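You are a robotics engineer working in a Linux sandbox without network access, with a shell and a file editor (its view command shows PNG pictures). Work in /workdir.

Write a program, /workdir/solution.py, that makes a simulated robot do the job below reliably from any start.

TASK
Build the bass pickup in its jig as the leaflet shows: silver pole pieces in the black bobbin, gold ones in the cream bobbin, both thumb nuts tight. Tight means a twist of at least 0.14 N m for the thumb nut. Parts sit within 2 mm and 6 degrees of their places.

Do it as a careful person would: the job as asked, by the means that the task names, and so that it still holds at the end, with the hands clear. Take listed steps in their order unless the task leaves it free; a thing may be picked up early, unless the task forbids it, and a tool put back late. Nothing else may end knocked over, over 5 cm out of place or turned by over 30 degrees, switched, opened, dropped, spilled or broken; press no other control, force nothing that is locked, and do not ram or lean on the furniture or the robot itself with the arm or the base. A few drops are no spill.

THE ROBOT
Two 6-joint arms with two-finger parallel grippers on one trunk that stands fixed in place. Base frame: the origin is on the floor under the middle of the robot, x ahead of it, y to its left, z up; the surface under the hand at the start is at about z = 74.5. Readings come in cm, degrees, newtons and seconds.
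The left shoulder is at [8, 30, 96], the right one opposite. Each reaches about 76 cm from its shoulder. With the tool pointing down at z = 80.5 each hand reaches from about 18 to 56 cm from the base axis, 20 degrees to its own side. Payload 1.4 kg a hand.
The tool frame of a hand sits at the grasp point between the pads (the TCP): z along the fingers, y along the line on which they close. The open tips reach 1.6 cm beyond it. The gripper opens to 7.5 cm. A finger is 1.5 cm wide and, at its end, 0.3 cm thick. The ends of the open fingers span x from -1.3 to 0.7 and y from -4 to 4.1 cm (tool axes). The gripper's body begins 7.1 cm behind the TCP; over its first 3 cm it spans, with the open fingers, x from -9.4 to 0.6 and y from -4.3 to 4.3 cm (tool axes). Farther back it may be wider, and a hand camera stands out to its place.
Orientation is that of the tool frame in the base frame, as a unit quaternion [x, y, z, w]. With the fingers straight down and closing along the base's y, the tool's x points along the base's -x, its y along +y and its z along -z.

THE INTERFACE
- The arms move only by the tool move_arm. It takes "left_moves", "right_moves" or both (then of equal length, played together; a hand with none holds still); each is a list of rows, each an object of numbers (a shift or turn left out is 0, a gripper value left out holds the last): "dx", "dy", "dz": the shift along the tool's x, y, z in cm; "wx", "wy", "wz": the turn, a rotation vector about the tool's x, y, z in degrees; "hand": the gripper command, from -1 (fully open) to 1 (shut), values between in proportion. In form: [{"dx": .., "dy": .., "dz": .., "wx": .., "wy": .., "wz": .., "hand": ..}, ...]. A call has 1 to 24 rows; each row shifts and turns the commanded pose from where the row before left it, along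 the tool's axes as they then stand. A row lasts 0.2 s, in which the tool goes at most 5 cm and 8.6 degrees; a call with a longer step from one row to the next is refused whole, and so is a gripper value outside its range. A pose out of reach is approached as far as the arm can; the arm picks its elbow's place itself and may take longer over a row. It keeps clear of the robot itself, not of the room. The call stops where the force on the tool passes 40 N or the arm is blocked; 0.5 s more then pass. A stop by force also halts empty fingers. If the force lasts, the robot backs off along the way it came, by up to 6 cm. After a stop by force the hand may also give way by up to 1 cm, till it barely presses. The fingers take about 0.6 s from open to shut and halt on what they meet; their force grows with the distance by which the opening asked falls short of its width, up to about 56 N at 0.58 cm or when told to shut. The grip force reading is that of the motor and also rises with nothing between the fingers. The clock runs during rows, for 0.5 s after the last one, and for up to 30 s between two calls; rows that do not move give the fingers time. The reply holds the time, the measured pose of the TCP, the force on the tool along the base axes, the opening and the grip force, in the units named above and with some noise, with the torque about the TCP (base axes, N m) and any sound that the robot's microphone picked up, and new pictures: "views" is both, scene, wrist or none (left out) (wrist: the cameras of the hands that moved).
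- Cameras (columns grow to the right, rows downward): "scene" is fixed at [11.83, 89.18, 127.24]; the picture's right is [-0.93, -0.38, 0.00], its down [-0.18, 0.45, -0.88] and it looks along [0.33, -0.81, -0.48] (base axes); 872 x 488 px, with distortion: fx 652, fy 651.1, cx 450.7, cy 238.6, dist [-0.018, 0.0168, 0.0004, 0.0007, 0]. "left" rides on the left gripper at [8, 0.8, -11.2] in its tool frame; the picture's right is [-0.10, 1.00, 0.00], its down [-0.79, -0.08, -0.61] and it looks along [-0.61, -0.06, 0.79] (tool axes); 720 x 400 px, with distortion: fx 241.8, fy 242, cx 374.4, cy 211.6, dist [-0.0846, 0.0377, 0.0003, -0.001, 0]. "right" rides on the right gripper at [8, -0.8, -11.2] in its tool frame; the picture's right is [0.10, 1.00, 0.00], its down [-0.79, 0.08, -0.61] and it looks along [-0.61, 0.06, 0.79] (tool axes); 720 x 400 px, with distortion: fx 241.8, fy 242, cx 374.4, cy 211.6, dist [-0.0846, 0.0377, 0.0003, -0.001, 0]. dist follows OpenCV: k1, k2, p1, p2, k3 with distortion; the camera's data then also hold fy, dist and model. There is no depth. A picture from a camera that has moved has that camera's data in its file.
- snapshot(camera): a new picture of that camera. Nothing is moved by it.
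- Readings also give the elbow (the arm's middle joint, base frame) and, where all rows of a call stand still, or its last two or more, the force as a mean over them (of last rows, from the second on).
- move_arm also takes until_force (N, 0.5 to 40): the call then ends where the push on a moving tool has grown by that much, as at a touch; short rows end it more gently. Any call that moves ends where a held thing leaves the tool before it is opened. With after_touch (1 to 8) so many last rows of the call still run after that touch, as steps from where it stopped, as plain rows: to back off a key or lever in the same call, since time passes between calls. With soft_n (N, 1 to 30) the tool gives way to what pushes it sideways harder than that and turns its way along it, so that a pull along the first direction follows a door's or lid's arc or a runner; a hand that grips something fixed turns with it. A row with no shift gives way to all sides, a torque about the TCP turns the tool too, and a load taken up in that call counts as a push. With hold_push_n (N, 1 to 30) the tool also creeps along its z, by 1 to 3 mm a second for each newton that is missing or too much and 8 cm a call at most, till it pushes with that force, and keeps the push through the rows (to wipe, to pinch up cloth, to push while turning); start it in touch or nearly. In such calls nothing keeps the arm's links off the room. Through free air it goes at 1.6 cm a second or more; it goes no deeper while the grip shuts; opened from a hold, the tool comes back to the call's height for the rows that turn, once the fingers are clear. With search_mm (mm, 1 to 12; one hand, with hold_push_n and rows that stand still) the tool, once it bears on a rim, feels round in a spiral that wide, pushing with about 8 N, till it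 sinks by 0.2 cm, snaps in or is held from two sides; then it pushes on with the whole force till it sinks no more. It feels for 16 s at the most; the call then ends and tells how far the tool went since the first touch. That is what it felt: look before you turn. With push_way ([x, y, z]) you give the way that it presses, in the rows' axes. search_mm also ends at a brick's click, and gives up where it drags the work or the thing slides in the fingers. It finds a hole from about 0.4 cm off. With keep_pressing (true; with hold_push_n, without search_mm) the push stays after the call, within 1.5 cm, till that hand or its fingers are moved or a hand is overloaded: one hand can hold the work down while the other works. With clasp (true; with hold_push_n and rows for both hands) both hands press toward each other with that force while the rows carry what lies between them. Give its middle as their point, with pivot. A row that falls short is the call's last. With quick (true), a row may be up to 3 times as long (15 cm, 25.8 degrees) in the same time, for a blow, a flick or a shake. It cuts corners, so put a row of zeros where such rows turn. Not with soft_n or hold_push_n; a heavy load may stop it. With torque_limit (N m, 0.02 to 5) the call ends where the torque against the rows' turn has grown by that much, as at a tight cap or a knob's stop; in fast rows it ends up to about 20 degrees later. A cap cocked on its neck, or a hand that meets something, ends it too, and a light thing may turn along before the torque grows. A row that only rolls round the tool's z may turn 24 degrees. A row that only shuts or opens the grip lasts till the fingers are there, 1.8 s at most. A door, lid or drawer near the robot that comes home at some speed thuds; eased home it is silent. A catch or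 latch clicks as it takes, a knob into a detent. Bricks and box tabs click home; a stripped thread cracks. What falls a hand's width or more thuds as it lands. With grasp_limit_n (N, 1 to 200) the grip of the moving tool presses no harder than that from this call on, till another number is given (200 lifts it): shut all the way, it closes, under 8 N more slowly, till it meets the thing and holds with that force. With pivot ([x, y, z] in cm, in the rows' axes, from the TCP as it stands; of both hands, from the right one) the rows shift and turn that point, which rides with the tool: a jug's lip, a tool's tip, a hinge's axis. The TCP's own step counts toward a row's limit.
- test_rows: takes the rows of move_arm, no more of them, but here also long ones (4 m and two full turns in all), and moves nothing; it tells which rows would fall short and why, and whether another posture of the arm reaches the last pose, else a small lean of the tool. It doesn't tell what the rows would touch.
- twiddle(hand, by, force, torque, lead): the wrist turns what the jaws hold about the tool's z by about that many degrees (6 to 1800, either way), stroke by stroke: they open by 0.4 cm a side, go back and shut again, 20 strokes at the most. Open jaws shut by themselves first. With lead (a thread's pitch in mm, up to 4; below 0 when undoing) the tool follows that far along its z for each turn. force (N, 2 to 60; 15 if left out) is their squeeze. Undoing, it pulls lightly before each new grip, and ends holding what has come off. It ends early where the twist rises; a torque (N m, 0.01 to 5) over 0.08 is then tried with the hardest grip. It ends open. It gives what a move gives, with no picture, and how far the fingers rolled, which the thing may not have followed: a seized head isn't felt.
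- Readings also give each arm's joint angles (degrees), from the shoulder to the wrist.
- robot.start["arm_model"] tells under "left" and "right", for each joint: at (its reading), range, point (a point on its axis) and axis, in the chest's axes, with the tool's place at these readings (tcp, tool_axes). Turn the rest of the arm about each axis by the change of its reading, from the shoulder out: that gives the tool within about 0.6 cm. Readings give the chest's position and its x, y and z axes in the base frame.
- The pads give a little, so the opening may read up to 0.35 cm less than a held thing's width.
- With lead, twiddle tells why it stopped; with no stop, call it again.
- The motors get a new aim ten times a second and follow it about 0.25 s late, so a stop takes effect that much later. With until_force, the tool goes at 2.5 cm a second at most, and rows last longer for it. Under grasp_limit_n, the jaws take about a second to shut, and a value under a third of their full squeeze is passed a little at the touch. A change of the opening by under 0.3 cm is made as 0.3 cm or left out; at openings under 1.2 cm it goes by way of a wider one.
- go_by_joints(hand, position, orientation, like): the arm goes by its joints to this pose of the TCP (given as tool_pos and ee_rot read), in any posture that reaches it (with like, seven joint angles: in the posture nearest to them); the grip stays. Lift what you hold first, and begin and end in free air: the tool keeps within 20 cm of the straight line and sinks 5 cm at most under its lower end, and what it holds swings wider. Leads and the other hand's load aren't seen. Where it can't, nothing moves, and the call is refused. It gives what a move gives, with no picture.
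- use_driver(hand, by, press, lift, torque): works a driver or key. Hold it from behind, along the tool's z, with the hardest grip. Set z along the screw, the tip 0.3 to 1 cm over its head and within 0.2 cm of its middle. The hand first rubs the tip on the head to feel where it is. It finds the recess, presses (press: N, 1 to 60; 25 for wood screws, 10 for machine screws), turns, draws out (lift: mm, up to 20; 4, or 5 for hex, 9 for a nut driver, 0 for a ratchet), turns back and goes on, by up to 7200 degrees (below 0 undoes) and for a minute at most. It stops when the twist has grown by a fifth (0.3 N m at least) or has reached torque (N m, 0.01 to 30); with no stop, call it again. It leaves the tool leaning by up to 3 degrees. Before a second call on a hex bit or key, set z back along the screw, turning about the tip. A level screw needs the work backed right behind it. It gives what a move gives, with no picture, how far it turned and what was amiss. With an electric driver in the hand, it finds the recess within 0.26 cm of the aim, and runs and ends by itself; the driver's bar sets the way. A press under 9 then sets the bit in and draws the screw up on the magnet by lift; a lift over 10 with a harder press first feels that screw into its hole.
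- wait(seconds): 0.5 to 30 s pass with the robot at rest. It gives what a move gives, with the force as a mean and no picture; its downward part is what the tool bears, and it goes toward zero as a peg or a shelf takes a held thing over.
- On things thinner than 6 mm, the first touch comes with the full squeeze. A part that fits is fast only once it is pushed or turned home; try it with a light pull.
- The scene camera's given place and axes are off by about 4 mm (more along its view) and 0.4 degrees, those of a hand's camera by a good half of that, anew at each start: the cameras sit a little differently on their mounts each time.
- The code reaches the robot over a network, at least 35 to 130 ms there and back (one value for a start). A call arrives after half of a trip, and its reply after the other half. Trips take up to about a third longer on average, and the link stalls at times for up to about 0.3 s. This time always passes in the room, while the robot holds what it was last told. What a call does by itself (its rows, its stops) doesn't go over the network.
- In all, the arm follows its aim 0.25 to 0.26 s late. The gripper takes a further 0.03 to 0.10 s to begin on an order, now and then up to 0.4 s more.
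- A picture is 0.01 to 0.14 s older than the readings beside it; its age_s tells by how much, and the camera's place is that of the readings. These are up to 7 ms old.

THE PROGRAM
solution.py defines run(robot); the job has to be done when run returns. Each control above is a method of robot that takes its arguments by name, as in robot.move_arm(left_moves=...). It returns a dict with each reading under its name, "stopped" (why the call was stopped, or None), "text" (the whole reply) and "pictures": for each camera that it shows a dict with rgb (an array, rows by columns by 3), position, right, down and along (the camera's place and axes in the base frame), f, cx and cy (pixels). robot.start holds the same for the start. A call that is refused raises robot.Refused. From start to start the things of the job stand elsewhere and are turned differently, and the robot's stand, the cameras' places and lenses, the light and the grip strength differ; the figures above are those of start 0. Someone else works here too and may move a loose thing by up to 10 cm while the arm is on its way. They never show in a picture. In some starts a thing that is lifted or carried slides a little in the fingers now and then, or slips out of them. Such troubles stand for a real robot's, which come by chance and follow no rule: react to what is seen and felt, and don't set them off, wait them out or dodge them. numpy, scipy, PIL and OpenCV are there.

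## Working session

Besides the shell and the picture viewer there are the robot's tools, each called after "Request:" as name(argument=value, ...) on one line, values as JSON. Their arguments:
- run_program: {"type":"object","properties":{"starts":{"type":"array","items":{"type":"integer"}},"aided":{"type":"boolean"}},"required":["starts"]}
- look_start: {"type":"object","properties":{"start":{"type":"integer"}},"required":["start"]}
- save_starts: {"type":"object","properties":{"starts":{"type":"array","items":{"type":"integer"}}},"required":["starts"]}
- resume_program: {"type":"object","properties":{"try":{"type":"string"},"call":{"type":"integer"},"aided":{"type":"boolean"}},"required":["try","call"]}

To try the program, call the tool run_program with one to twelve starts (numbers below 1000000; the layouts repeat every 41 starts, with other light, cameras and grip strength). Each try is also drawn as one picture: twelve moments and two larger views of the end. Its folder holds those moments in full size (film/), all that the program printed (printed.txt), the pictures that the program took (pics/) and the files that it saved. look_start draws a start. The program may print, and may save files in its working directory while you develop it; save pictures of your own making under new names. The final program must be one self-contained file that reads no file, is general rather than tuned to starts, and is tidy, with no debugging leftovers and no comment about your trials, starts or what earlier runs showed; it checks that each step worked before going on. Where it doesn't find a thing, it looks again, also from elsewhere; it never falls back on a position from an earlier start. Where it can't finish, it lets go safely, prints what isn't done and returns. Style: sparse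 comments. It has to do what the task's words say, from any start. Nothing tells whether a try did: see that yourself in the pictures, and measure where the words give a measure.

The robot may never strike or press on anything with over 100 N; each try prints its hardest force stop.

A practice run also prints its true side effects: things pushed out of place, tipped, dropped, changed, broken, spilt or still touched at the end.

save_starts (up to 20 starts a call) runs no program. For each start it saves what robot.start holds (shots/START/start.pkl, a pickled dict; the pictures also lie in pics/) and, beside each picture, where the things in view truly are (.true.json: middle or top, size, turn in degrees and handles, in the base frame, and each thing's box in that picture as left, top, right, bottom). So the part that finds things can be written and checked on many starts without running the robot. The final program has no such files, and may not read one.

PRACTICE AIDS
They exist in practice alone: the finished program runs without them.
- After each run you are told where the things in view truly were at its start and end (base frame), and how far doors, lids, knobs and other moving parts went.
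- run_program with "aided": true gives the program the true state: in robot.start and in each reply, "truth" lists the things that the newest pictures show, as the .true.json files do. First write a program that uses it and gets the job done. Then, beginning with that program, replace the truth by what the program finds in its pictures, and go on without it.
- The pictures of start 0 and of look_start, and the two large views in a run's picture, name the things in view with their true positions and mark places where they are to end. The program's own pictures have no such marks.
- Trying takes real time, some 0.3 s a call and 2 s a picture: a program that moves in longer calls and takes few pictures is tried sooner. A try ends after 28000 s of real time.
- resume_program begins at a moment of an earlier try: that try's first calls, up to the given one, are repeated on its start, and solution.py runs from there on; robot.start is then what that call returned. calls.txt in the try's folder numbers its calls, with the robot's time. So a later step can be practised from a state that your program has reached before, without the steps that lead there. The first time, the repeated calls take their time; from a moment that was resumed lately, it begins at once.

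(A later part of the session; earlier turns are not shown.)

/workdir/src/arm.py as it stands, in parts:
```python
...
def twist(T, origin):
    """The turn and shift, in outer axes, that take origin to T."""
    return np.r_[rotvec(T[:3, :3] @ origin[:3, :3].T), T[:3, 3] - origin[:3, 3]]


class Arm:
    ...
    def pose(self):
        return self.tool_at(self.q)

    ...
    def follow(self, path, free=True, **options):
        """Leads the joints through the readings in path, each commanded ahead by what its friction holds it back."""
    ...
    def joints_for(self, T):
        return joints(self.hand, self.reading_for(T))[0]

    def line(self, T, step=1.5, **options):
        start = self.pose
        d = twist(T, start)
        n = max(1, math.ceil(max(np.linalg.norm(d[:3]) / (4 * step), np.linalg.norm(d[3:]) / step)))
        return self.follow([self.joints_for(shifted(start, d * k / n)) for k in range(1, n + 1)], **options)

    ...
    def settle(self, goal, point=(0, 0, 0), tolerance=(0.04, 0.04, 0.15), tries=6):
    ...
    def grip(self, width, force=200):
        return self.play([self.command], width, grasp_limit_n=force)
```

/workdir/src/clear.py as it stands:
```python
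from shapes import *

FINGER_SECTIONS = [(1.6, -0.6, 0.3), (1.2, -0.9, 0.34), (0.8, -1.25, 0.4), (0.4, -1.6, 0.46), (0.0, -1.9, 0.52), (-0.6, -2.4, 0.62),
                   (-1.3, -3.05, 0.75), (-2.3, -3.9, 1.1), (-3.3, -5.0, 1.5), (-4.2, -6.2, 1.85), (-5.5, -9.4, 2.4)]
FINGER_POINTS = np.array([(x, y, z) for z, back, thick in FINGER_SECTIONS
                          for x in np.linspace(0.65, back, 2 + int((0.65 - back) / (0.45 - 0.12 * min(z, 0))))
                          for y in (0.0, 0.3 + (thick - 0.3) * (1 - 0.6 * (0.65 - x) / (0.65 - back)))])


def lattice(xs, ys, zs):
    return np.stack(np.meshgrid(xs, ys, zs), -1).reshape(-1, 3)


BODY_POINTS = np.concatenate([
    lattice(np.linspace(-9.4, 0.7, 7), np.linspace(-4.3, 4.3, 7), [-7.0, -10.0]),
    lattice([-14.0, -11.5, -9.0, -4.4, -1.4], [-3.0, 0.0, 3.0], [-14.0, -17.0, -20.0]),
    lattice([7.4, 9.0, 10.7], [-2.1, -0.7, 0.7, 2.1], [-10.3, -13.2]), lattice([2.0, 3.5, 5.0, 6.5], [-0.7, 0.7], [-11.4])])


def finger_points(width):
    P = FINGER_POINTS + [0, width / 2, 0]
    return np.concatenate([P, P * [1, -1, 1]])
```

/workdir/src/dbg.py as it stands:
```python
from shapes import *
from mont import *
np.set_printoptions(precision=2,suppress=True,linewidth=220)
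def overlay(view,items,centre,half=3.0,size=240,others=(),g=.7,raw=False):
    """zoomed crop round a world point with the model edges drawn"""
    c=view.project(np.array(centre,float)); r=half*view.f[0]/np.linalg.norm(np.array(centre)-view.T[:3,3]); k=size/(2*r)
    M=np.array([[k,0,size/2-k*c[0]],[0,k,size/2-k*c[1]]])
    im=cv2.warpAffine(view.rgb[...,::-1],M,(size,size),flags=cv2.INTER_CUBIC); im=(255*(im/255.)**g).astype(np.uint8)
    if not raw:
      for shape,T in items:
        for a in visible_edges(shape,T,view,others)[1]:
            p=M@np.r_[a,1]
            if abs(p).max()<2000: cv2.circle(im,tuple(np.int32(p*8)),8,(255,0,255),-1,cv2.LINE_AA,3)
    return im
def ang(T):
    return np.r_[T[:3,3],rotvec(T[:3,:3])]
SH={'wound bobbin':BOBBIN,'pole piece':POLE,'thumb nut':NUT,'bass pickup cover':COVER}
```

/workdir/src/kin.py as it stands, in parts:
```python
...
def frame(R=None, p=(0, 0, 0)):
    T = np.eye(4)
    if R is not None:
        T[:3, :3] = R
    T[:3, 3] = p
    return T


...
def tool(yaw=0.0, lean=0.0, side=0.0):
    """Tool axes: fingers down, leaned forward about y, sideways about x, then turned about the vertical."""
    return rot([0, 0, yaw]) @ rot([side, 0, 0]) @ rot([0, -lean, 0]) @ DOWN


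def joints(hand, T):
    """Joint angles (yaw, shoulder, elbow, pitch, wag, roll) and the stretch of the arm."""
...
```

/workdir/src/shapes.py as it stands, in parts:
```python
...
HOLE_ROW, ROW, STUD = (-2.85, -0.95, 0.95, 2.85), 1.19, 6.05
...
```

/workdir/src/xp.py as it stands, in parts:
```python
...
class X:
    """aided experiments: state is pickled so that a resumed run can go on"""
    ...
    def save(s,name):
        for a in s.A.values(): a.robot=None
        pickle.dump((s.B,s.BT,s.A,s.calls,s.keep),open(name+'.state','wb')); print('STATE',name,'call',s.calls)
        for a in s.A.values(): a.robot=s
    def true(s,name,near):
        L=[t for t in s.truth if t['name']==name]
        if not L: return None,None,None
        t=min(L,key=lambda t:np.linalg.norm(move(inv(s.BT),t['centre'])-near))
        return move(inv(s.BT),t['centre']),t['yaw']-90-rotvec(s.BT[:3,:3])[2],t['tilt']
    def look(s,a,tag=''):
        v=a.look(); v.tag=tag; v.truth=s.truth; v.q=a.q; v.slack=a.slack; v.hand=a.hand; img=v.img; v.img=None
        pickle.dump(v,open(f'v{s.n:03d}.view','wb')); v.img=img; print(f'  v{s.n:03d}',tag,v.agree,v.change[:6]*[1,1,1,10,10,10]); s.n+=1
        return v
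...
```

View /workdir/start0/pics/000_scene.png

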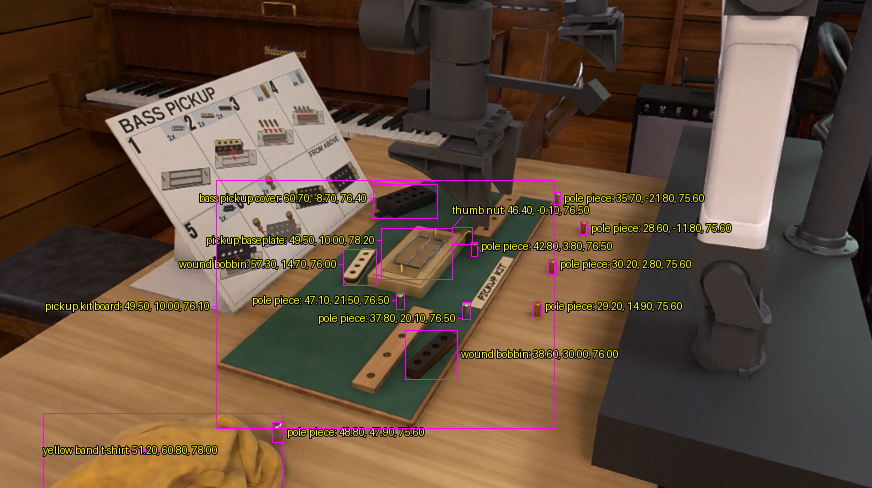

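```bash
cd /workdir; cat tmp/tab.py; python tmp/tab.py; cat tmp/vv.py src/mont.py
```

```text
import json, numpy as np, pickle,sys
def things(i):
    out={}
    for c in ('scene','left','right'):
        for t in json.load(open(f'shots/{i}/pics/000_{c}.true.json'))['things']:
            out[(t['name'],tuple(t['centre']))]=t
    return list(out.values())
if __name__=='__main__':
  for i in range(41):
    T=things(i)
    s=pickle.load(open(f'shots/{i}/start.pkl','rb'))
    def f(n):
        return ' '.join(f"({t['centre'][0]:.0f},{t['centre'][1]:.0f},{t['centre'][2]:.1f}"+(f" y{t['yaw']:.0f}" if n!='pole piece' or t['tilt'] else '')+(f" T{t['tilt']}" if t['tilt'] else '')+")" for t in T if t['name']==n)
    print(i,'base',f('pickup baseplate'),'bob',f('wound bobbin'),'cov',f('bass pickup cover'),'nut',f('thumb nut'))
    print('   pole',f('pole piece'), set(t['name'] for t in T)-{'pickup baseplate','wound bobbin','bass pickup cover','thumb nut','pole piece','pickup kit board','yellow band t-shirt'})
0 base (50,10,78.2 y-90) bob (39,30,76.0 y79) (57,15,76.0 y99) cov (61,-9,76.4 y-115) nut (49,-15,76.4 y-23 T80) (46,-0,76.5 y63 T90)
   pole (47,22,76.5) (36,-22,75.6) (49,48,75.6) (38,20,76.5) (29,-12,75.6) (30,3,75.6) (43,4,76.5) (29,15,75.6) set()
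1 base (49,-35,78.2 y-135) bob (60,-2,75.6 y50 T90) (58,-40,76.0 y93) cov (46,-56,76.4 y27) nut (37,-46,76.9 y-135) (41,-25,76.5 y84 T90)
   pole (59,-29,76.5) (32,-31,75.0 y-140 T90) (70,-6,75.6) (60,-11,76.5) (36,-33,76.5) (18,-32,75.6) (25,-31,75.6) (47,-26,76.5) {'pickup leaflet'}
2 base (54,0,78.2 y-90) bob (56,19,76.0 y-97) (64,9,76.0 y-177) cov (64,-15,76.4 y75) nut (45,1,76.5 y-107 T90) (54,-30,76.5 y-131 T90)
   pole (35,10,75.6) (49,-6,76.5) (43,20,76.5) (53,34,75.6) (48,-32,75.0 y179 T90) (41,-20,76.5) (43,-18,76.5) (44,28,76.5) set()
3 base (49,-35,78.2 y-135) bob (63,-22,76.0 y-142) (61,-38,76.0 y57) cov (50,-48,76.4 y51) nut (40,-28,76.4 y-3 T79) (41,-41,76.4 y-50 T79)
   pole (56,-10,76.5) (21,-50,76.5) (50,-26,76.5) (51,-16,76.5) (25,-46,76.5) (28,-41,76.5) (30,-35,76.5) (58,-10,76.5) set()
4 base (60,5,78.2 y-90) bob (37,18,75.1 y74) (75,15,75.1 y-91) cov (68,-10,76.4 y172) nut (44,4,75.6 y-26 T90) (57,-15,76.5 y-52 T90)
   pole (50,18,76.5) (50,-10,76.5) (51,35,76.5) (48,39,75.6) (48,-25,76.5) (50,-20,76.5) (47,-12,76.5) (56,16,76.5) set()
5 base (54,-5,78.2 y-90) bob (41,8,76.0 y149 T11) (65,1,76.0 y175) cov (65,-21,76.4 y-119) nut (39,-7,75.6 y-17 T90) (52,-30,76.5 y-77 T90)
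   pole (52,6,76.5) (40,-20,75.6) (35,19,75.6) (42,17,76.5) (42,-29,76.5) (44,-21,76.5) (42,-15,76.5) (42,30,75.6) set()
6 base (60,0,78.2 y-90) bob (44,5,75.7 y175 T8) (71,4,76.0 y-72) cov (70,-20,76.4 y-3) nut (57,-19,76.5 y32 T90) (50,-36,75.6 y-127 T90)
   pole (47,27,76.5) (45,-10,75.6) (42,34,75.6) (41,13,75.6) (50,-9,76.5) (49,-25,76.5) (45,-32,75.6) (47,16,76.5) set()
7 base (54,5,78.2 y-90) bob (43,9,76.0 y-161) (64,11,76.0 y-158) cov (63,-1,76.4 y82) nut (54,-12,76.9 y-90) (52,-21,76.5 y82 T90)
   pole (46,16,76.5) (44,-22,76.5) (44,32,76.5) (52,39,75.6) (43,-9,76.5) (42,-5,76.5) (44,-15,76.5) (40,19,75.6) set()
8 base (50,15,78.2 y-90) bob (37,36,76.0 y155) (58,17,76.0 y75) cov (54,-6,76.4 y66) nut (40,17,76.4 y-177 T79) (49,-16,76.0 y-89 T52)
   pole (46,25,76.5) (39,8,76.5) (38,29,76.5) (40,41,76.5) (34,-4,75.0 y92 T90) (37,-6,76.5) (40,-4,76.5) (42,26,76.5) {'piano eighth octave c key'}
9 base (50,10,78.2 y-90) bob (51,29,76.0 y-97) (61,18,76.0 y-147) cov (62,-3,76.4 y-102) nut (38,10,76.5 y20 T90) (47,-2,76.5 y17 T90)
   pole (34,20,75.6) (40,-22,75.0 y0 T90) (38,20,76.5) (49,20,76.5) (35,-2,75.0 y90 T90) (27,-11,75.6) (38,-4,76.5) (36,38,76.5) set()
10 base (49,-28,78.2 y-135) bob (63,-15,76.0 y-142) (64,-31,76.0 y-83) cov (40,-47,76.4 y-140) nut (30,-44,76.5 y173 T90) (35,-20,75.6 y-147 T90)
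   pole (40,-12,75.6) (39,-31,75.9 y-50 T90) (54,-6,76.5) (69,0,75.6) (36,-26,76.5) (39,-28,76.5) (24,-22,75.6) (69,4,75.6) set()
11 base (50,15,78.2 y-90) bob (38,43,76.0 y69) (58,18,76.0 y156) cov (60,-1,76.4 y-14) nut (47,3,76.5 y68 T90) (30,14,75.5 y-27 T80)
   pole (46,26,76.5) (37,-7,76.5) (42,22,76.5) (40,30,76.5) (40,-6,76.5) (31,5,75.6) (41,-3,76.5) (33,19,75.6) {'piano eighth octave c key'}
12 base (50,10,78.2 y-90) bob (34,27,75.8 y15 T9) (58,16,76.0 y-74) cov (60,-8,76.4 y-101) nut (45,-20,76.5 y-179 T90) (48,-4,76.5 y22 T90)
   pole (42,36,76.5) (37,-8,76.5) (37,17,76.5) (36,44,75.6) (39,-0,76.5) (35,-21,75.6) (42,4,76.5) (43,17,76.5) set()
13 base (50,-5,78.2 y-90) bob (36,8,76.0 y-180 T11) (62,5,76.0 y105) cov (53,-22,76.4 y86) nut (46,-28,76.4 y23 T80) (38,-37,75.8 y-59 T100)
   pole (38,30,75.6) (35,-12,75.6) (48,30,75.6) (43,29,75.6) (42,-14,76.5) (38,-34,76.5) (35,-28,75.6) (42,6,76.5) set()
14 base (50,5,78.2 y-90) bob (39,27,76.0 y84) (62,16,76.0 y-7) cov (59,-2,76.4 y96) nut (36,-0,75.8 y179 T101) (40,5,76.5 y-171 T90)
   pole (39,13,76.5) (32,-26,75.6) (48,39,75.6) (36,19,76.5) (27,-12,75.6) (30,-1,75.6) (41,-20,76.5) (42,12,76.5) set()
15 base (60,0,78.2 y-90) bob (48,35,75.6 y134 T29) (65,12,76.0 y164) cov (68,-9,76.4 y-71) nut (47,-3,76.5 y-161 T90) (49,-36,75.5 y107 T80)
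   pole (38,8,75.6) (51,-25,76.5) (45,22,75.6) (49,13,76.5) (46,-33,75.0 y2 T90) (47,-26,76.5) (50,-17,76.5) (57,35,75.6) set()
16 base (54,0,78.2 y-90) bob (39,8,75.8 y132 T10) (67,6,76.0 y-20) cov (62,-20,76.4 y-95) nut (54,-22,76.5 y119 T90) (52,-29,76.5 y-4 T90)
   pole (42,28,76.5) (47,-32,75.0 y176 T90) (41,39,75.6) (44,34,75.6) (46,-16,76.5) (45,-8,76.5) (42,-27,76.5) (56,10,76.5) set()
17 base (50,-5,78.2 y-90) bob (27,20,75.1 y-118) (57,2,76.0 y126) cov (58,-20,76.4 y-2) nut (49,-32,76.5 y73 T90) (40,-11,76.5 y-71 T90)
   pole (40,2,76.5) (39,-18,76.5) (43,-1,76.5) (36,6,76.5) (29,-26,75.6) (39,-26,76.5) (37,-16,76.5) (36,10,76.5) set()
18 base (60,-5,78.2 y-90) bob (45,12,75.8 y-117 T12) (69,6,76.0 y-158) cov (64,-21,76.4 y0) nut (50,-38,75.6 y36 T90) (57,-34,76.5 y10 T90)
   pole (53,4,76.5) (49,-32,76.5) (49,31,75.6) (47,22,76.5) (48,-23,76.5) (46,-13,76.5) (38,-16,75.6) (61,8,76.5) set()
19 base (54,-5,78.2 y-90) bob (56,14,76.0 y-97) (69,11,75.7 y-90 T35) cov (63,-13,76.4 y104) nut (48,-8,76.5 y174 T90) (51,-16,76.5 y140 T90)
   pole (46,25,76.5) (42,-19,76.5) (43,3,76.5) (54,7,76.5) (42,-16,76.5) (46,-33,76.5) (36,-17,75.6) (44,9,76.5) set()
20 base (50,10,78.2 y-90) bob (36,44,75.6 y-49 T7) (65,23,75.1 y-98) cov (57,-10,76.4 y-95) nut (36,14,76.5 y161 T90) (47,-14,76.5 y-129 T90)
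   pole (28,24,75.6) (36,-9,76.5) (53,23,76.5) (38,28,76.5) (39,1,76.5) (44,-22,75.6) (40,-10,76.5) (47,20,76.5) set()
21 base (54,0,78.2 y-90) bob (39,14,75.6 y86 T90) (63,-1,76.0 y49) cov (62,-16,76.4 y-67) nut (52,-25,76.5 y-157 T90) (40,-34,75.6 y-146 T90)
   pole (51,35,75.6) (41,-7,76.5) (32,22,75.6) (46,11,76.5) (42,-20,76.5) (40,-28,75.0 y91 T90) (46,-24,76.5) (53,9,76.5) set()
22 base (50,5,78.2 y-90) bob (51,24,76.0 y-97) (59,6,76.0 y-148) cov (57,-15,76.4 y-95) nut (48,-24,76.4 y-116 T79) (41,2,76.5 y-88 T90)
   pole (35,26,75.0 y86 T90) (36,-5,76.5) (39,14,76.5) (32,19,75.6) (38,-23,76.5) (44,-6,76.5) (36,-11,76.5) (39,29,76.5) set()
23 base (60,5,78.2 y-90) bob (48,37,75.9 y93 T10) (75,8,75.1 y87) cov (67,-17,76.4 y-112) nut (51,0,76.5 y-127 T90) (59,-13,76.5 y-162 T90)
   pole (50,22,76.5) (47,-21,76.5) (43,27,75.6) (50,13,76.5) (41,-3,75.6) (50,-4,76.5) (47,-16,76.5) (50,9,76.5) set()
24 base (60,5,78.2 y-90) bob (37,21,75.1 y86) (72,14,76.0 y141) cov (67,-15,76.4 y-95) nut (48,-28,75.5 y-98 T80) (59,-20,76.5 y24 T90)
   pole (51,39,75.6) (54,-4,76.5) (50,17,76.5) (50,11,76.5) (46,-20,76.5) (50,-3,76.5) (45,-12,75.6) (50,13,76.5) set()
25 base (64,0,78.2 y-90) bob (52,35,75.1 y38) (73,10,76.0 y47) cov (70,-16,76.4 y93) nut (64,-23,76.5 y98 T90) (64,-27,76.5 y-128 T90)
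   pole (53,21,76.5) (50,-7,75.0 y-87 T90) (50,21,75.6) (44,25,75.6) (52,-32,75.6) (50,-21,75.6) (50,-11,75.0 y-88 T90) (52,6,76.5) set()
26 base (54,0,78.2 y-90) bob (34,24,75.1 y46) (64,6,76.0 y62) cov (63,-15,76.4 y-27) nut (52,-16,76.4 y8 T79) (44,-6,76.5 y85 T90)
   pole (56,9,76.5) (46,-29,76.5) (44,17,76.5) (42,9,76.5) (40,-16,75.0 y-91 T90) (44,-13,76.5) (45,-24,76.5) (43,6,76.5) set()
27 base (54,0,78.2 y-90) bob (46,35,75.6 y-94 T6) (66,-1,76.0 y-6) cov (64,-18,76.4 y58) nut (46,-1,76.5 y99 T90) (52,-10,76.5 y-3 T90)
   pole (36,14,75.6) (46,-20,76.5) (47,7,76.5) (41,12,76.5) (45,-30,76.5) (47,-8,76.5) (38,-8,75.6) (40,5,75.0 y-92 T90) set()
28 base (46,-32,78.2 y-135) bob (38,-7,75.1 y-81) (68,-30,75.1 y47) cov (42,-46,76.4 y129) nut (31,-46,76.5 y66 T90) (38,-27,76.5 y107 T90)
   pole (41,-20,76.5) (20,-41,76.5) (69,-6,75.6) (52,-13,76.5) (25,-39,76.5) (35,-30,76.5) (32,-30,76.5) (35,-15,75.6) {'pickup leaflet'}
29 base (64,-5,78.2 y-90) bob (46,8,75.1 y24) (79,13,75.8 y-97 T23) cov (76,-22,76.4 y-72) nut (64,-27,76.5 y76 T90) (54,-6,76.5 y-39 T90)
   pole (59,29,75.6) (42,-17,75.6) (55,30,75.6) (55,4,76.5) (50,-36,75.0 y-79 T90) (52,-11,76.5) (41,-13,75.6) (51,23,76.5) set()
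30 base  bob (34,26,75.7 y-125 T9) (54,25,76.0 y3) cov (59,9,76.4 y100) nut (38,-20,75.6 y30 T90) (40,16,76.5 y-50 T90)
   pole (38,46,76.5) (43,7,76.5) (39,50,75.6) (46,28,76.5) (30,7,75.6) (26,6,75.6) (37,3,76.5) (31,36,75.6) {'piano eighth octave c key', 'piano seventh octave b key', 'piano seventh octave a key'}
31 base (50,5,78.2 y-90) bob (34,23,75.6 y85 T90) (58,10,76.0 y140) cov (56,-10,76.4 y-8) nut (45,-25,76.5 y47 T90) (42,0,76.5 y-111 T90)
   pole (47,14,76.5) (41,-10,76.5) (41,24,76.5) (36,40,75.6) (36,-6,76.5) (34,-2,75.6) (38,-23,76.5) (44,40,75.6) set()
32 base (50,10,78.2 y-90) bob (36,34,76.0 y90) (65,23,75.1 y-88) cov (54,-10,76.4 y-32) nut (31,9,75.6 y1 T90) (39,-23,75.6 y-160 T90)
   pole (46,43,75.6) (35,-3,75.6) (50,23,76.5) (39,19,76.5) (42,3,76.5) (41,-15,76.5) (38,-14,76.5) (40,22,76.5) {'piano eighth octave c key'}
33 base (60,0,78.2 y-90) bob (47,8,76.0 y24) (74,13,75.7 y84 T37) cov (72,-5,76.4 y-102) nut (45,-3,75.8 y123 T101) (48,0,76.5 y-89 T90)
   pole (49,29,76.5) (38,-20,75.6) (47,18,76.5) (42,19,75.6) (48,-16,76.5) (48,-13,76.5) (46,-32,75.6) (49,21,76.5) set()
34 base (49,-35,78.2 y-135) bob (44,-20,76.0 y126 T11) (61,-41,76.0 y84) cov (41,-58,76.4 y-58) nut (35,-28,75.8 y164 T101) (32,-52,76.9 y-135)
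   pole (51,-19,76.5) (26,-28,75.6) (67,-7,75.6) (57,-11,76.5) (22,-44,76.5) (32,-38,76.5) (30,-40,76.5) (64,-1,75.6) set()
35 base (46,-32,78.2 y-135) bob (60,-19,76.0 y-142) (52,-38,76.0 y-141) cov (38,-50,76.4 y-136) nut (36,-28,76.5 y-167 T90) (17,-49,75.5 y-45 T80)
   pole (44,-11,75.6) (28,-31,76.5) (51,-6,75.6) (65,-3,75.6) (20,-37,75.6) (24,-32,75.6) (26,-25,75.6) (53,-10,76.5) {'pickup leaflet'}
36 base (53,-32,78.2 y-135) bob (67,-19,76.0 y-142) (68,-34,76.0 y78) cov (50,-50,76.4 y-168) nut (34,-48,76.5 y27 T90) (23,-54,75.5 y143 T80)
   pole (72,-3,75.6) (26,-41,76.5) (48,-20,76.5) (60,-10,76.5) (30,-36,76.5) (26,-37,75.6) (24,-48,75.6) (68,0,75.6) set()
37 base (50,15,78.2 y-90) bob (35,27,75.9 y-3 T10) (58,15,76.0 y-116) cov (57,3,76.4 y178) nut (36,12,76.5 y142 T90) (49,-5,76.5 y-46 T90)
   pole (42,50,75.6) (36,-5,76.5) (47,26,76.5) (36,40,75.6) (37,-2,76.5) (38,-13,76.5) (44,8,76.5) (38,48,75.6) set()
38 base (54,-5,78.2 y-90) bob (41,8,76.0 y34 T12) (67,-2,76.0 y83) cov (62,-25,76.4 y-95) nut (50,-15,76.4 y-19 T79) (54,-20,76.4 y-59 T79)
   pole (52,7,76.5) (42,-16,76.5) (44,16,76.5) (49,-0,76.5) (45,-13,76.5) (42,-32,76.5) (47,-11,76.5) (52,4,76.5) set()
39 base (50,-5,78.2 y-90) bob (36,3,76.0 y160) (58,2,76.0 y133) cov (59,-24,76.4 y-11) nut (34,-7,75.6 y-32 T90) (49,-21,76.5 y-29 T90)
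   pole (52,6,76.5) (37,-17,76.5) (32,14,75.6) (38,29,75.6) (41,-33,76.5) (32,-22,75.6) (37,-27,76.5) (46,4,76.5) set()
40 base (50,5,78.2 y-90) bob (34,25,75.7 y-167 T8) (64,22,75.8 y110 T15) cov (60,-0,76.4 y104) nut (33,1,75.5 y63 T80) (46,-25,76.5 y179 T90)
   pole (38,12,76.5) (40,-8,76.5) (27,15,75.6) (41,24,76.5) (37,-21,76.5) (39,-19,76.5) (36,-12,76.5) (32,43,75.6) set()
import sys; sys.path[:0]=['/workdir/src']
from xp import *
import glob
run=glob.glob(f'/workdir/runs/{sys.argv[1]}_*')[0]; sc=float(sys.argv[2]); box=eval(sys.argv[3]); ims=[]; L=[]
for k in sys.argv[4:]:
    v=loadv(f'{run}/v{int(k):03d}.view'); im=v.rgb[box[1]:box[3],box[0]:box[2],::-1]; ims.append((255*(im/255.)**.75).astype(np.uint8)); L.append(f'{k} {v.tag}')
mont(ims,max(1,int(1500/(sc*(box[2]-box[0])))),scale=sc,labels=L)
import cv2, numpy as np, pickle, sys
def load(f):
    if f.endswith('.pkl'): return pickle.load(open(f,'rb'))['rgb'][...,::-1].copy()
    return cv2.imread(f)
def mont(ims,cols,out='/workdir/tmp/m.png',scale=1,labels=None):
    ims=[cv2.resize(i,None,fx=scale,fy=scale,interpolation=cv2.INTER_CUBIC if scale>1 else cv2.INTER_AREA) if scale!=1 else i.copy() for i in ims]
    h=max(i.shape[0] for i in ims); w=max(i.shape[1] for i in ims)
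    rows=-(-len(ims)//cols); M=np.zeros((rows*h,cols*w,3),np.uint8)
    for k,i in enumerate(ims):
        if labels: cv2.putText(i,str(labels[k]),(4,16),0,.55,(0,255,255),1,cv2.LINE_AA)
        M[k//cols*h:k//cols*h+i.shape[0],k%cols*w:k%cols*w+i.shape[1]]=i
    cv2.imwrite(out,M)
if __name__=='__main__':
    mont([load(f) for f in sys.argv[3:]],int(sys.argv[1]),scale=float(sys.argv[2]),labels=[f.split('/')[-1] for f in sys.argv[3:]])
def crop(f,x0,y0,x1,y1,g=1.0):
    im=load(f)[y0:y1,x0:x1]
    return (255*(im/255.)**g).astype(np.uint8)
```

```bash
cd /workdir; cat runs/018_start1/log.txt | tail -8; for r in runs/0*; do echo $r $(ls $r | grep -v view | tr '\n' ' '); done
cat > solution.py <<'E'
import sys
sys.path.insert(0,'/workdir/src')
from xp import *
from clear import *
def run(robot):
    x=X(robot,'/workdir/runs/018_start1/turned.state'); a=x.A['right']; H=x.keep['H']
    v=x.look(a,'go'); z=x.true('thumb nut',v.tool[:3,3])[0][2]
    def at(yaw,z): return frame(rot([0,0,yaw]),(0,-STUD,z))@inv(H)
    for k in range(40):
        a.line(at(60,z),2); a.settle(np.array([0,-STUD,z]),H[:3,3],(.1,.1,.2),3); a.grip(0,20); p0=a.pose
        st=a.follow([a.joints_for(at(y,z-.3)) for y in np.linspace(60,-60,20)[1:]],free=False,torque_limit=.25); m=a.reply['right_wrist_torque']; f=a.reply['right_grip_force']; e=(a.pose@H)[:3,3]
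        dq=joints('right',a.command)[0]-a.q; txt=a.reply['text']
        if st: print(txt); x.save('tight')
        a.grip(3.0); v=x.look(a,'stroke'); t=x.true('thumb nut',v.tool[:3,3]); z=t[0][2]; print(k,st,'turned',twist(a.pose,p0)[2].round(),m,f,e,dq,t,x.true('pickup baseplate',v.tool[:3,3])[0],x.calls)
        if st or z<3.86: break
    x.save('turned')
    sys.stdout=x.out
E
```

```text
10 None turned -90.0 [-0.05, 0.15, 0.1] 18.3 [ 0.12 -6.15  4.28] [ 0.08 -0.75  0.01  0.04  0.67 -0.76] (array([-0.  , -6.08,  4.3 ]), np.float64(-78.0), 0) [0.07 0.07 2.8 ]
  v017 stroke 405 [ 0.03 -0.    0.02 -0.16  0.33 -0.04]
11 None turned -90.0 [0.01, 0.1, 0.05] 18.5 [ 0.16 -6.15  4.31] [ 0.19 -0.66 -0.15  0.21  0.55 -0.67] (array([ 0.07, -6.01,  4.3 ]), np.float64(-168.0), 0) [0.07 0.07 2.8 ]
  v018 stroke 411 [-0.    0.02  0.02 -0.14  0.08 -0.21]
12 None turned -90.0 [0.02, 0.0, 0.09] 19.4 [ 0.21 -6.14  4.28] [ 0.19 -1.01  0.4  -0.31  0.52 -0.81] (array([ 0.07, -6.01,  4.3 ]), np.float64(103.0), 0) [0.07 0.07 2.8 ]
  v019 stroke 394 [ 0.04  0.08  0.01 -0.37  0.29  0.  ]
13 None turned -89.0 [-0.12, 0.06, 0.07] 18.8 [ 0.12 -6.16  4.41] [ 0.16 -0.74 -0.01 -0.04  0.34 -0.85] (array([ 0.07, -6.01,  4.3 ]), np.float64(13.0), 0) [0.07 0.07 2.8 ]
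STATE turned call 135
runs/004_start30 pics
runs/005_start0 calls.txt film film.png pics printed.txt solution.py
runs/006_start0 calls.txt film film.png pics printed.txt solution.py v00.pkl v01.pkl v02.pkl v03.pkl v04.pkl v05.pkl v06.pkl v07.pkl v08.pkl v09.pkl v10.pkl v11.pkl v12.pkl v13.pkl v14.pkl v15.pkl v16.pkl v17.pkl v18.pkl v19.pkl v20.pkl v21.pkl v22.pkl v23.pkl v24.pkl v25.pkl v26.pkl v27.pkl v28.pkl
runs/007_start0 calls.txt film film.png pics printed.txt solution.py v00.pkl v01.pkl v02.pkl v03.pkl v04.pkl v05.pkl v06.pkl v07.pkl v08.pkl v09.pkl v10.pkl v11.pkl v12.pkl v13.pkl v14.pkl v15.pkl v16.pkl v17.pkl v18.pkl v19.pkl v21.pkl v22.pkl v23.pkl v24.pkl v25.pkl v26.pkl
runs/008_start0 calls.txt film film.png log.txt pics printed.txt solution.py
runs/009_start0 L0.pkl L1.pkl L2.pkl L3.pkl L4.pkl L5.pkl L6.pkl L7.pkl R0.pkl R1.pkl R2.pkl R3.pkl R4.pkl R5.pkl R6.pkl R7.pkl S0.pkl S1.pkl S2.pkl S3.pkl S4.pkl S5.pkl S6.pkl S7.pkl calls.txt film film.png log.txt pics printed.txt solution.py
runs/010_start0 L0.pkl L1.pkl L2.pkl L3.pkl L4.pkl L5.pkl S0.pkl S1.pkl S2.pkl S3.pkl S4.pkl S5.pkl calls.txt film film.png log.txt pics printed.txt solution.py
runs/011_start0 calls.txt film film.png log.txt pics printed.txt solution.py
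runs/011_start1 calls.txt film film.png log.txt pics printed.txt solution.py
runs/012_start0 calls.txt film film.png log.txt pics printed.txt solution.py
runs/013_start0 black.state calls.txt film film.png log.txt over.state pics printed.txt solution.py
runs/014_start0 calls.txt film film.png log.txt pics printed.txt solution.py
runs/015_start0 calls.txt film film.png log.txt pics printed.txt seated.state solution.py
runs/016_start0 calls.txt film film.png log.txt over.state pics printed.txt solution.py
runs/017_start1 calls.txt film film.png log.txt on.state over.state pics printed.txt solution.py
runs/018_start1 calls.txt film film.png log.txt on.state pics printed.txt solution.py turned.state
```

Request:
resume_program(try="018_start1", call=135, aided=true)

```text
start 1: the program ran to its end; ended at 775 s after 290 calls; force stops 0; side effects: none; picture: runs/019_start1/film.png
truly, at the start (base frame, cm): wound bobbin middle [59.9, -2.1, 75.6], turned 50.0 degrees; pole piece middle [59.0, -28.6, 76.5], turned -74.0 degrees; pole piece middle [32.2, -31.1, 75.0], turned -140.0 degrees; pole piece middle [69.9, -6.4, 75.6], turned 68.0 degrees; pole piece middle [59.5, -11.2, 76.5], turned -99.0 degrees; wound bobbin middle [57.5, -40.0, 76.0], turned 93.0 degrees; pole piece middle [36.5, -33.4, 76.5], turned -150.0 degrees; pole piece middle [18.1, -32.4, 75.6], turned 107.0 degrees; pole piece middle [24.9, -31.0, 75.6], turned 69.0 degrees; pole piece middle [47.4, -25.6, 76.5], turned -22.0 degrees; bass pickup cover middle [46.5, -55.6, 76.4], turned 27.0 degrees; thumb nut middle [37.3, -46.5, 76.9], turned -135.0 degrees; thumb nut middle [40.9, -24.7, 76.5], turned 84.0 degrees; pickup baseplate middle [49.1, -35.0, 78.2],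 turned -135.0 degrees; pickup kit board middle [49.1, -35.0, 76.1], turned -135.0 degrees; pickup leaflet middle [69.3, -55.1, 87.8], turned -135.0 degrees
truly, at the end (base frame, cm): wound bobbin middle [59.9, -2.1, 75.6], turned 50.0 degrees; pole piece middle [59.0, -28.5, 76.5], turned -74.0 degrees; pole piece middle [32.2, -31.1, 75.0], turned -140.0 degrees; pole piece middle [69.9, -6.4, 75.6], turned 68.0 degrees; pole piece middle [59.5, -11.2, 76.5], turned -99.0 degrees; wound bobbin middle [57.5, -39.9, 76.0], turned 93.0 degrees; pole piece middle [36.5, -33.3, 76.5], turned -150.0 degrees; pole piece middle [18.1, -32.4, 75.6], turned 107.0 degrees; pole piece middle [24.9, -31.0, 75.6], turned 69.0 degrees; pole piece middle [47.4, -25.6, 76.5], turned -22.0 degrees; bass pickup cover middle [46.4, -55.6, 76.4], turned 27.0 degrees; thumb nut middle [44.8, -39.2, 79.5], turned -135.0 degrees; thumb nut middle [41.1, -24.6, 76.5], turned -6.0 degrees; pickup baseplate middle [49.2, -35.0, 78.2], turned -135.0 degrees; pickup kit board middle [49.1, -35.0, 76.1], turned -135.0 degrees; pickup leaflet middle [69.3, -55.1, 87.8], turned -135.0 degrees
```

```bash
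cd /workdir; grep -v '^  v' runs/019_start1/log.txt | sed 's/np.float64//; s/array//' | cut -c1-230
```

```text
0 None turned -120.0 [-0.08, 0.15, 0.06] 19.2 [ 0.1  -6.15  4.25] [ 0.13 -0.81 -0.27  0.3   0.25 -0.79] (([ 0.07, -6.01,  4.2 ]), (-105.0), 0) [0.07 0.07 2.8 ] 143
1 None turned -120.0 [-0.04, 0.1, 0.12] 18.5 [ 0.14 -6.17  4.15] [ 0.13 -0.69 -0.47  0.47  0.62 -0.74] (([ 0.07, -6.01,  4.2 ]), (-224.0), 0) [0.07 0.07 2.8 ] 149
2 None turned -120.0 [-0.03, 0.2, 0.09] 18.0 [ 0.09 -6.14  4.23] [ 0.14 -0.9  -0.15 -0.01  0.24 -0.65] (([ 0.07, -6.01,  4.2 ]), (16.0), 0) [0.07 0.07 2.8 ] 156
3 None turned -120.0 [-0.02, -0.04, 0.11] 18.9 [-0.03 -6.16  4.06] [ 0.17 -1.02 -0.38  0.09  0.26 -0.81] (([-0.  , -6.08,  4.2 ]), (-103.0), 0) [-0.  -0.   2.8] 164
4 None turned -119.0 [0.05, 0.01, 0.11] 18.5 [ 0.01 -6.16  4.15] [ 0.16 -1.15  0.02 -0.38  0.3  -0.96] (([-0.  , -6.08,  4.2 ]), (-222.0), 0) [-0.  -0.   2.8] 172
5 None turned -120.0 [-0.05, -0.07, 0.06] 18.6 [ 0.12 -6.18  4.07] [ 0.29 -1.07 -0.31  0.17 -0.16 -0.87] (([ 0.07, -6.15,  4.1 ]), (18.0), 0) [ 0.07 -0.07  2.8 ] 179
6 None turned -120.0 [-0.03, 0.13, 0.15] 18.8 [ 0.15 -6.21  4.11] [ 0.23 -0.94 -0.19  0.06  0.17 -0.91] (([ 0.07, -6.15,  4.1 ]), (-101.0), 0) [ 0.07 -0.07  2.8 ] 187
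7 None turned -119.0 [-0.03, 0.09, 0.19] 18.3 [ 0.16 -6.21  3.94] [ 0.22 -1.23 -0.07  0.22  0.65 -1.48] (([-0.  , -6.08,  4.1 ]), (-177.0), 0) [-0.  -0.   2.8] 193
8 None turned -119.0 [-0.01, -0.09, 0.25] 18.7 [ 0.2  -6.22  4.09] [ 0.1  -1.15  0.08  0.03  0.47 -1.85] (([-0.  , -6.08,  4.1 ]), (-180.0), 0) [-0.  -0.   2.8] 200
9 None turned -119.0 [0.01, 0.01, 0.2] 18.8 [ 0.18 -6.19  4.1 ] [ 0.15 -1.11  0.05  0.11  0.65 -1.86] (([-0.  , -6.08,  4.1 ]), (-180.0), 0) [-0.  -0.   2.8] 207
10 None turned -119.0 [-0.01, -0.1, 0.22] 18.3 [ 0.17 -6.19  4.11] [ 0.2  -1.09 -0.04  0.18  0.53 -1.87] (([-0.  , -6.08,  4.1 ]), (-180.0), 0) [-0.  -0.   2.8] 214
11 None turned -119.0 [0.03, -0.12, 0.23] 18.4 [ 0.16 -6.09  4.12] [ 0.19 -0.92 -0.15  0.34  0.71 -1.78] (([-0.  , -6.08,  4.1 ]), (-180.0), 0) [-0.  -0.   2.8] 222
12 None turned -119.0 [-0.01, 0.07, 0.24] 19.2 [ 0.01 -6.14  3.7 ] [ 0.09 -1.32 -0.57  0.92  0.65 -1.97] (([-0.  , -6.08,  4.1 ]), (-180.0), 0) [-0.  -0.   2.8] 230
13 None turned -119.0 [-0.03, -0.06, 0.26] 18.3 [ 0.14 -6.13  4.07] [ 0.32 -0.97 -0.35  0.58  0.61 -1.81] (([-0.  , -6.08,  4.1 ]), (-180.0), 0) [-0.  -0.   2.8] 238
14 None turned -119.0 [-0.02, 0.0, 0.25] 18.5 [ 0.2  -6.16  4.09] [ 0.27 -1.15 -0.06  0.33  1.   -1.96] (([-0.  , -6.08,  4.1 ]), (-180.0), 0) [-0.  -0.   2.8] 244
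15 None turned -119.0 [-0.1, -0.06, 0.23] 18.3 [ 0.22 -6.2   4.06] [ 0.28 -1.19 -0.24  0.51  0.77 -1.71] (([-0.  , -6.08,  4.1 ]), (-180.0), 0) [-0.  -0.   2.8] 251
16 None turned -119.0 [-0.01, 0.01, 0.2] 18.2 [ 0.19 -6.18  4.07] [ 0.35 -1.3  -0.08  0.41  0.76 -2.19] (([-0.  , -6.08,  4.1 ]), (-180.0), 0) [-0.  -0.   2.8] 259
17 None turned -119.0 [-0.02, 0.09, 0.23] 18.3 [ 0.2  -6.16  4.12] [ 0.33 -0.82 -0.84  1.16  0.93 -1.6 ] (([-0.  , -6.08,  4.1 ]), (-180.0), 0) [-0.  -0.   2.8] 266
18 None turned -119.0 [0.08, -0.13, 0.23] 18.4 [ 0.01 -6.16  3.75] [ 0.02 -1.23 -1.08  1.52  0.8  -1.83] (([-0.  , -6.08,  4.1 ]), (-180.0), 0) [-0.  -0.   2.8] 274
19 None turned -119.0 [-0.06, 0.05, 0.24] 18.8 [ 0.2  -6.18  4.11] [ 0.28 -0.68 -1.09  1.53  0.92 -2.12] (([-0.  , -6.08,  4.1 ]), (-180.0), 0) [0.07 0.07 2.8 ] 282
20 None turned -119.0 [-0.04, 0.13, 0.19] 18.8 [ 0.2  -6.17  4.09] [ 0.3  -0.68 -1.22  1.64  0.8  -1.92] (([-0.  , -6.08,  4.1 ]), (-180.0), 0) [0.07 0.07 2.8 ] 288
21 None turned -119.0 [-0.05, -0.04, 0.2] 18.1 [ 0.19 -6.2   4.08] [ 0.32 -0.95 -0.86  1.27  0.84 -2.32] (([-0.  , -6.08,  4.1 ]), (-180.0), 0) [0.07 0.07 2.8 ] 294
22 None turned -119.0 [-0.03, 0.01, 0.22] 18.2 [ 0.19 -6.17  4.07] [ 0.33 -0.91 -0.86  1.28  0.86 -1.76] (([-0.  , -6.08,  4.1 ]), (-180.0), 0) [0.07 0.07 2.8 ] 300
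23 None turned -119.0 [0.04, -0.1, 0.24] 19.4 [ 0.03 -6.04  3.72] [ 0.13 -1.16 -1.34  2.02  0.72 -1.81] (([-0.  , -6.08,  4.1 ]), (-180.0), 0) [0.07 0.07 2.8 ] 308
24 None turned -119.0 [-0.05, 0.05, 0.23] 18.6 [ 0.17 -6.16  4.09] [ 0.29 -0.94 -1.03  1.57  0.84 -1.97] (([-0.  , -6.08,  4.1 ]), (-180.0), 0) [0.07 0.07 2.8 ] 316
25 None turned -118.0 [-0.07, 0.04, 0.26] 18.5 [ 0.23 -6.19  4.1 ] [ 0.38 -0.79 -1.3   1.89  0.81 -1.82] (([-0.  , -6.08,  4.1 ]), (-180.0), 0) [0.07 0.07 2.8 ] 323
26 None turned -119.0 [-0.06, 0.12, 0.22] 18.2 [ 0.21 -6.15  4.11] [ 0.36 -0.82 -1.33  1.88  0.6  -1.87] (([-0.  , -6.08,  4.1 ]), (-180.0), 0) [0.07 0.07 2.8 ] 330
27 None turned -119.0 [0.03, -0.08, 0.21] 18.5 [ 0.11 -6.15  3.85] [ 0.17 -1.21 -1.11  1.65  0.8  -1.72] (([-0.  , -6.08,  4.1 ]), (-180.0), 0) [0.07 0.07 2.8 ] 338
28 None turned -119.0 [-0.03, -0.03, 0.24] 18.9 [-0.02 -6.13  3.76] [ 0.25 -1.1  -1.53  1.91  0.5  -1.89] (([-0.  , -6.08,  4.1 ]), (-180.0), 0) [0.07 0.07 2.8 ] 346
29 None turned -118.0 [-0.05, 0.02, 0.2] 17.6 [ 0.16 -6.16  4.09] [ 0.35 -0.63 -1.5   1.85  0.68 -1.83] (([-0.  , -6.08,  4.1 ]), (-180.0), 0) [0.07 0.07 2.8 ] 354
30 None turned -119.0 [0.05, -0.14, 0.24] 18.7 [ 0.01 -6.1   3.79] [ 0.13 -0.91 -1.68  2.1   0.85 -1.98] (([-0.  , -6.08,  4.1 ]), (-180.0), 0) [0.07 0.07 2.8 ] 362
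31 None turned -119.0 [-0.04, -0.08, 0.25] 18.4 [ 0.18 -6.16  4.07] [ 0.35 -0.96 -0.92  1.26  0.81 -1.87] (([-0.07, -6.01,  4.1 ]), (-180.0), 0) [0.07 0.07 2.8 ] 368
32 None turned -119.0 [-0.03, -0.06, 0.21] 18.1 [ 0.2  -6.16  4.11] [ 0.35 -0.89 -0.97  1.31  0.43 -2.17] (([-0.07, -6.01,  4.1 ]), (-180.0), 0) [0.07 0.07 2.8 ] 376
33 None turned -119.0 [0.09, 0.1, 0.27] 17.9 [ 0.19 -6.13  4.13] [ 0.25 -0.59 -1.48  1.77  0.61 -1.84] (([-0.07, -6.01,  4.1 ]), (-180.0), 0) [0.07 0.07 2.8 ] 383
34 None turned -119.0 [-0.09, -0.12, 0.27] 18.7 [ 0.2  -6.17  4.08] [ 0.34 -0.81 -1.15  1.47  0.82 -1.96] (([-0.07, -6.01,  4.1 ]), (-180.0), 0) [0.07 0.07 2.8 ] 391
35 None turned -119.0 [0.01, 0.0, 0.17] 18.2 [ 0.14 -6.11  4.11] [ 0.23 -0.91 -0.92  1.23  0.81 -1.86] (([-0.07, -6.01,  4.1 ]), (-180.0), 0) [0.07 0.07 2.8 ] 397
36 None turned -119.0 [-0.08, 0.19, 0.23] 18.6 [ 0.21 -6.16  4.11] [ 0.31 -0.95 -0.79  1.12  0.75 -1.83] (([-0.07, -6.01,  4.1 ]), (-180.0), 0) [0.07 0.07 2.8 ] 405
37 None turned -119.0 [-0.06, -0.09, 0.21] 18.1 [ 0.18 -6.13  4.09] [ 0.17 -0.88 -0.85  1.11  1.08 -1.88] (([-0.07, -6.01,  4.1 ]), (-180.0), 0) [0.07 0.07 2.8 ] 413
38 None turned -119.0 [-0.05, 0.03, 0.22] 18.5 [ 0.16 -6.11  4.09] [ 0.13 -0.7  -1.12  1.32  1.05 -1.97] (([-0.07, -6.01,  4.1 ]), (-180.0), 0) [0.07 0.07 2.8 ] 419
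39 None turned -119.0 [0.0, -0.01, 0.23] 19.2 [ 0.13 -6.11  4.08] [ 0.13 -0.68 -1.18  1.27  1.06 -1.81] (([-0.07, -6.01,  4.1 ]), (-180.0), 0) [0.07 0.07 2.8 ] 425
STATE turned call 425
```

```bash
cd /workdir; tail -3 runs/019_start1/calls.txt | cut -c1-200
cat > solution.py <<'E'
import sys
sys.path.insert(0,'/workdir/src')
from xp import *
from clear import *
def run(robot):
    x=X(robot,'/workdir/runs/019_start1/turned.state'); a=x.A['right']; H=x.keep['H']; a.droop[:]=0
    v=x.look(a,'go'); z=4.1
    def at(yaw,z): return frame(rot([0,0,yaw]),(0,-STUD,z))@inv(H)
    for g in (10,15,25,25,30,35,40,45,200,200):
        a.line(at(30,z),2); a.settle(np.array([0,-STUD,z]),H[:3,3],(.1,.1,.2),3); a.grip(0,g); p0=a.pose; ms=[]
        for y0 in (30,10,-10):
            st=a.follow([a.joints_for(at(y,z-.1)) for y in np.linspace(y0,y0-20,6)[1:]],free=False); ms.append((a.reply['right_wrist_torque'][2],round(float((joints('right',a.command)[0]-a.q)[5]),2))); f=a.reply['right_grip_force']; e=(a.pose@H)[:3,3]
            if 'crack' in a.reply['text'] or st: print(a.reply['text'])
        txt=a.reply['text']
        a.grip(3.0); v=x.look(a,'stroke'); t=x.true('thumb nut',v.tool[:3,3]); print(g,st,'turned',twist(a.pose,p0)[2].round(),ms,f,e,t,x.true('pickup baseplate',v.tool[:3,3]),x.calls)
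    print(txt); print(x.truth)
    sys.stdout=x.out
E
```

```text
423 774.1 s move_arm
424 775.0 s move_arm
425 775.0 s snapshot
```

Request:
resume_program(try="019_start1", call=425, aided=true)

```text
start 1: the program ran to its end; ended at 892 s after 101 calls; force stops 0; side effects: none; picture: runs/020_start1/film.png
truly, at the start (base frame, cm): wound bobbin middle [59.9, -2.1, 75.6], turned 50.0 degrees; pole piece middle [59.0, -28.6, 76.5], turned -74.0 degrees; pole piece middle [32.2, -31.1, 75.0], turned -140.0 degrees; pole piece middle [69.9, -6.4, 75.6], turned 68.0 degrees; pole piece middle [59.5, -11.2, 76.5], turned -99.0 degrees; wound bobbin middle [57.5, -40.0, 76.0], turned 93.0 degrees; pole piece middle [36.5, -33.4, 76.5], turned -150.0 degrees; pole piece middle [18.1, -32.4, 75.6], turned 107.0 degrees; pole piece middle [24.9, -31.0, 75.6], turned 69.0 degrees; pole piece middle [47.4, -25.6, 76.5], turned -22.0 degrees; bass pickup cover middle [46.5, -55.6, 76.4], turned 27.0 degrees; thumb nut middle [37.3, -46.5, 76.9], turned -135.0 degrees; thumb nut middle [40.9, -24.7, 76.5], turned 84.0 degrees; pickup baseplate middle [49.1, -35.0, 78.2], turned -135.0 degrees; pickup kit board middle [49.1, -35.0, 76.1], turned -135.0 degrees; pickup leaflet middle [69.3, -55.1, 87.8], turned -135.0 degrees
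truly, at the end (base frame, cm): wound bobbin middle [59.9, -2.1, 75.6], turned 50.0 degrees; pole piece middle [59.0, -28.5, 76.5], turned -74.0 degrees; pole piece middle [32.2, -31.1, 75.0], turned -140.0 degrees; pole piece middle [69.9, -6.4, 75.6], turned 68.0 degrees; pole piece middle [59.5, -11.2, 76.5], turned -99.0 degrees; wound bobbin middle [57.5, -39.9, 76.0], turned 93.0 degrees; pole piece middle [36.5, -33.3, 76.5], turned -150.0 degrees; pole piece middle [18.1, -32.4, 75.6], turned 107.0 degrees; pole piece middle [24.9, -31.0, 75.6], turned 69.0 degrees; pole piece middle [47.4, -25.6, 76.5], turned -22.0 degrees; bass pickup cover middle [46.4, -55.6, 76.4], turned 27.0 degrees; thumb nut middle [44.8, -39.2, 79.5], turned -135.0 degrees; thumb nut middle [41.1, -24.6, 76.5], turned -6.0 degrees; pickup baseplate middle [49.1, -35.0, 78.2], turned -135.0 degrees; pickup kit board middle [49.1, -35.0, 76.1], turned -135.0 degrees; pickup leaflet middle [69.3, -55.1, 87.8], turned -135.0 degrees
```

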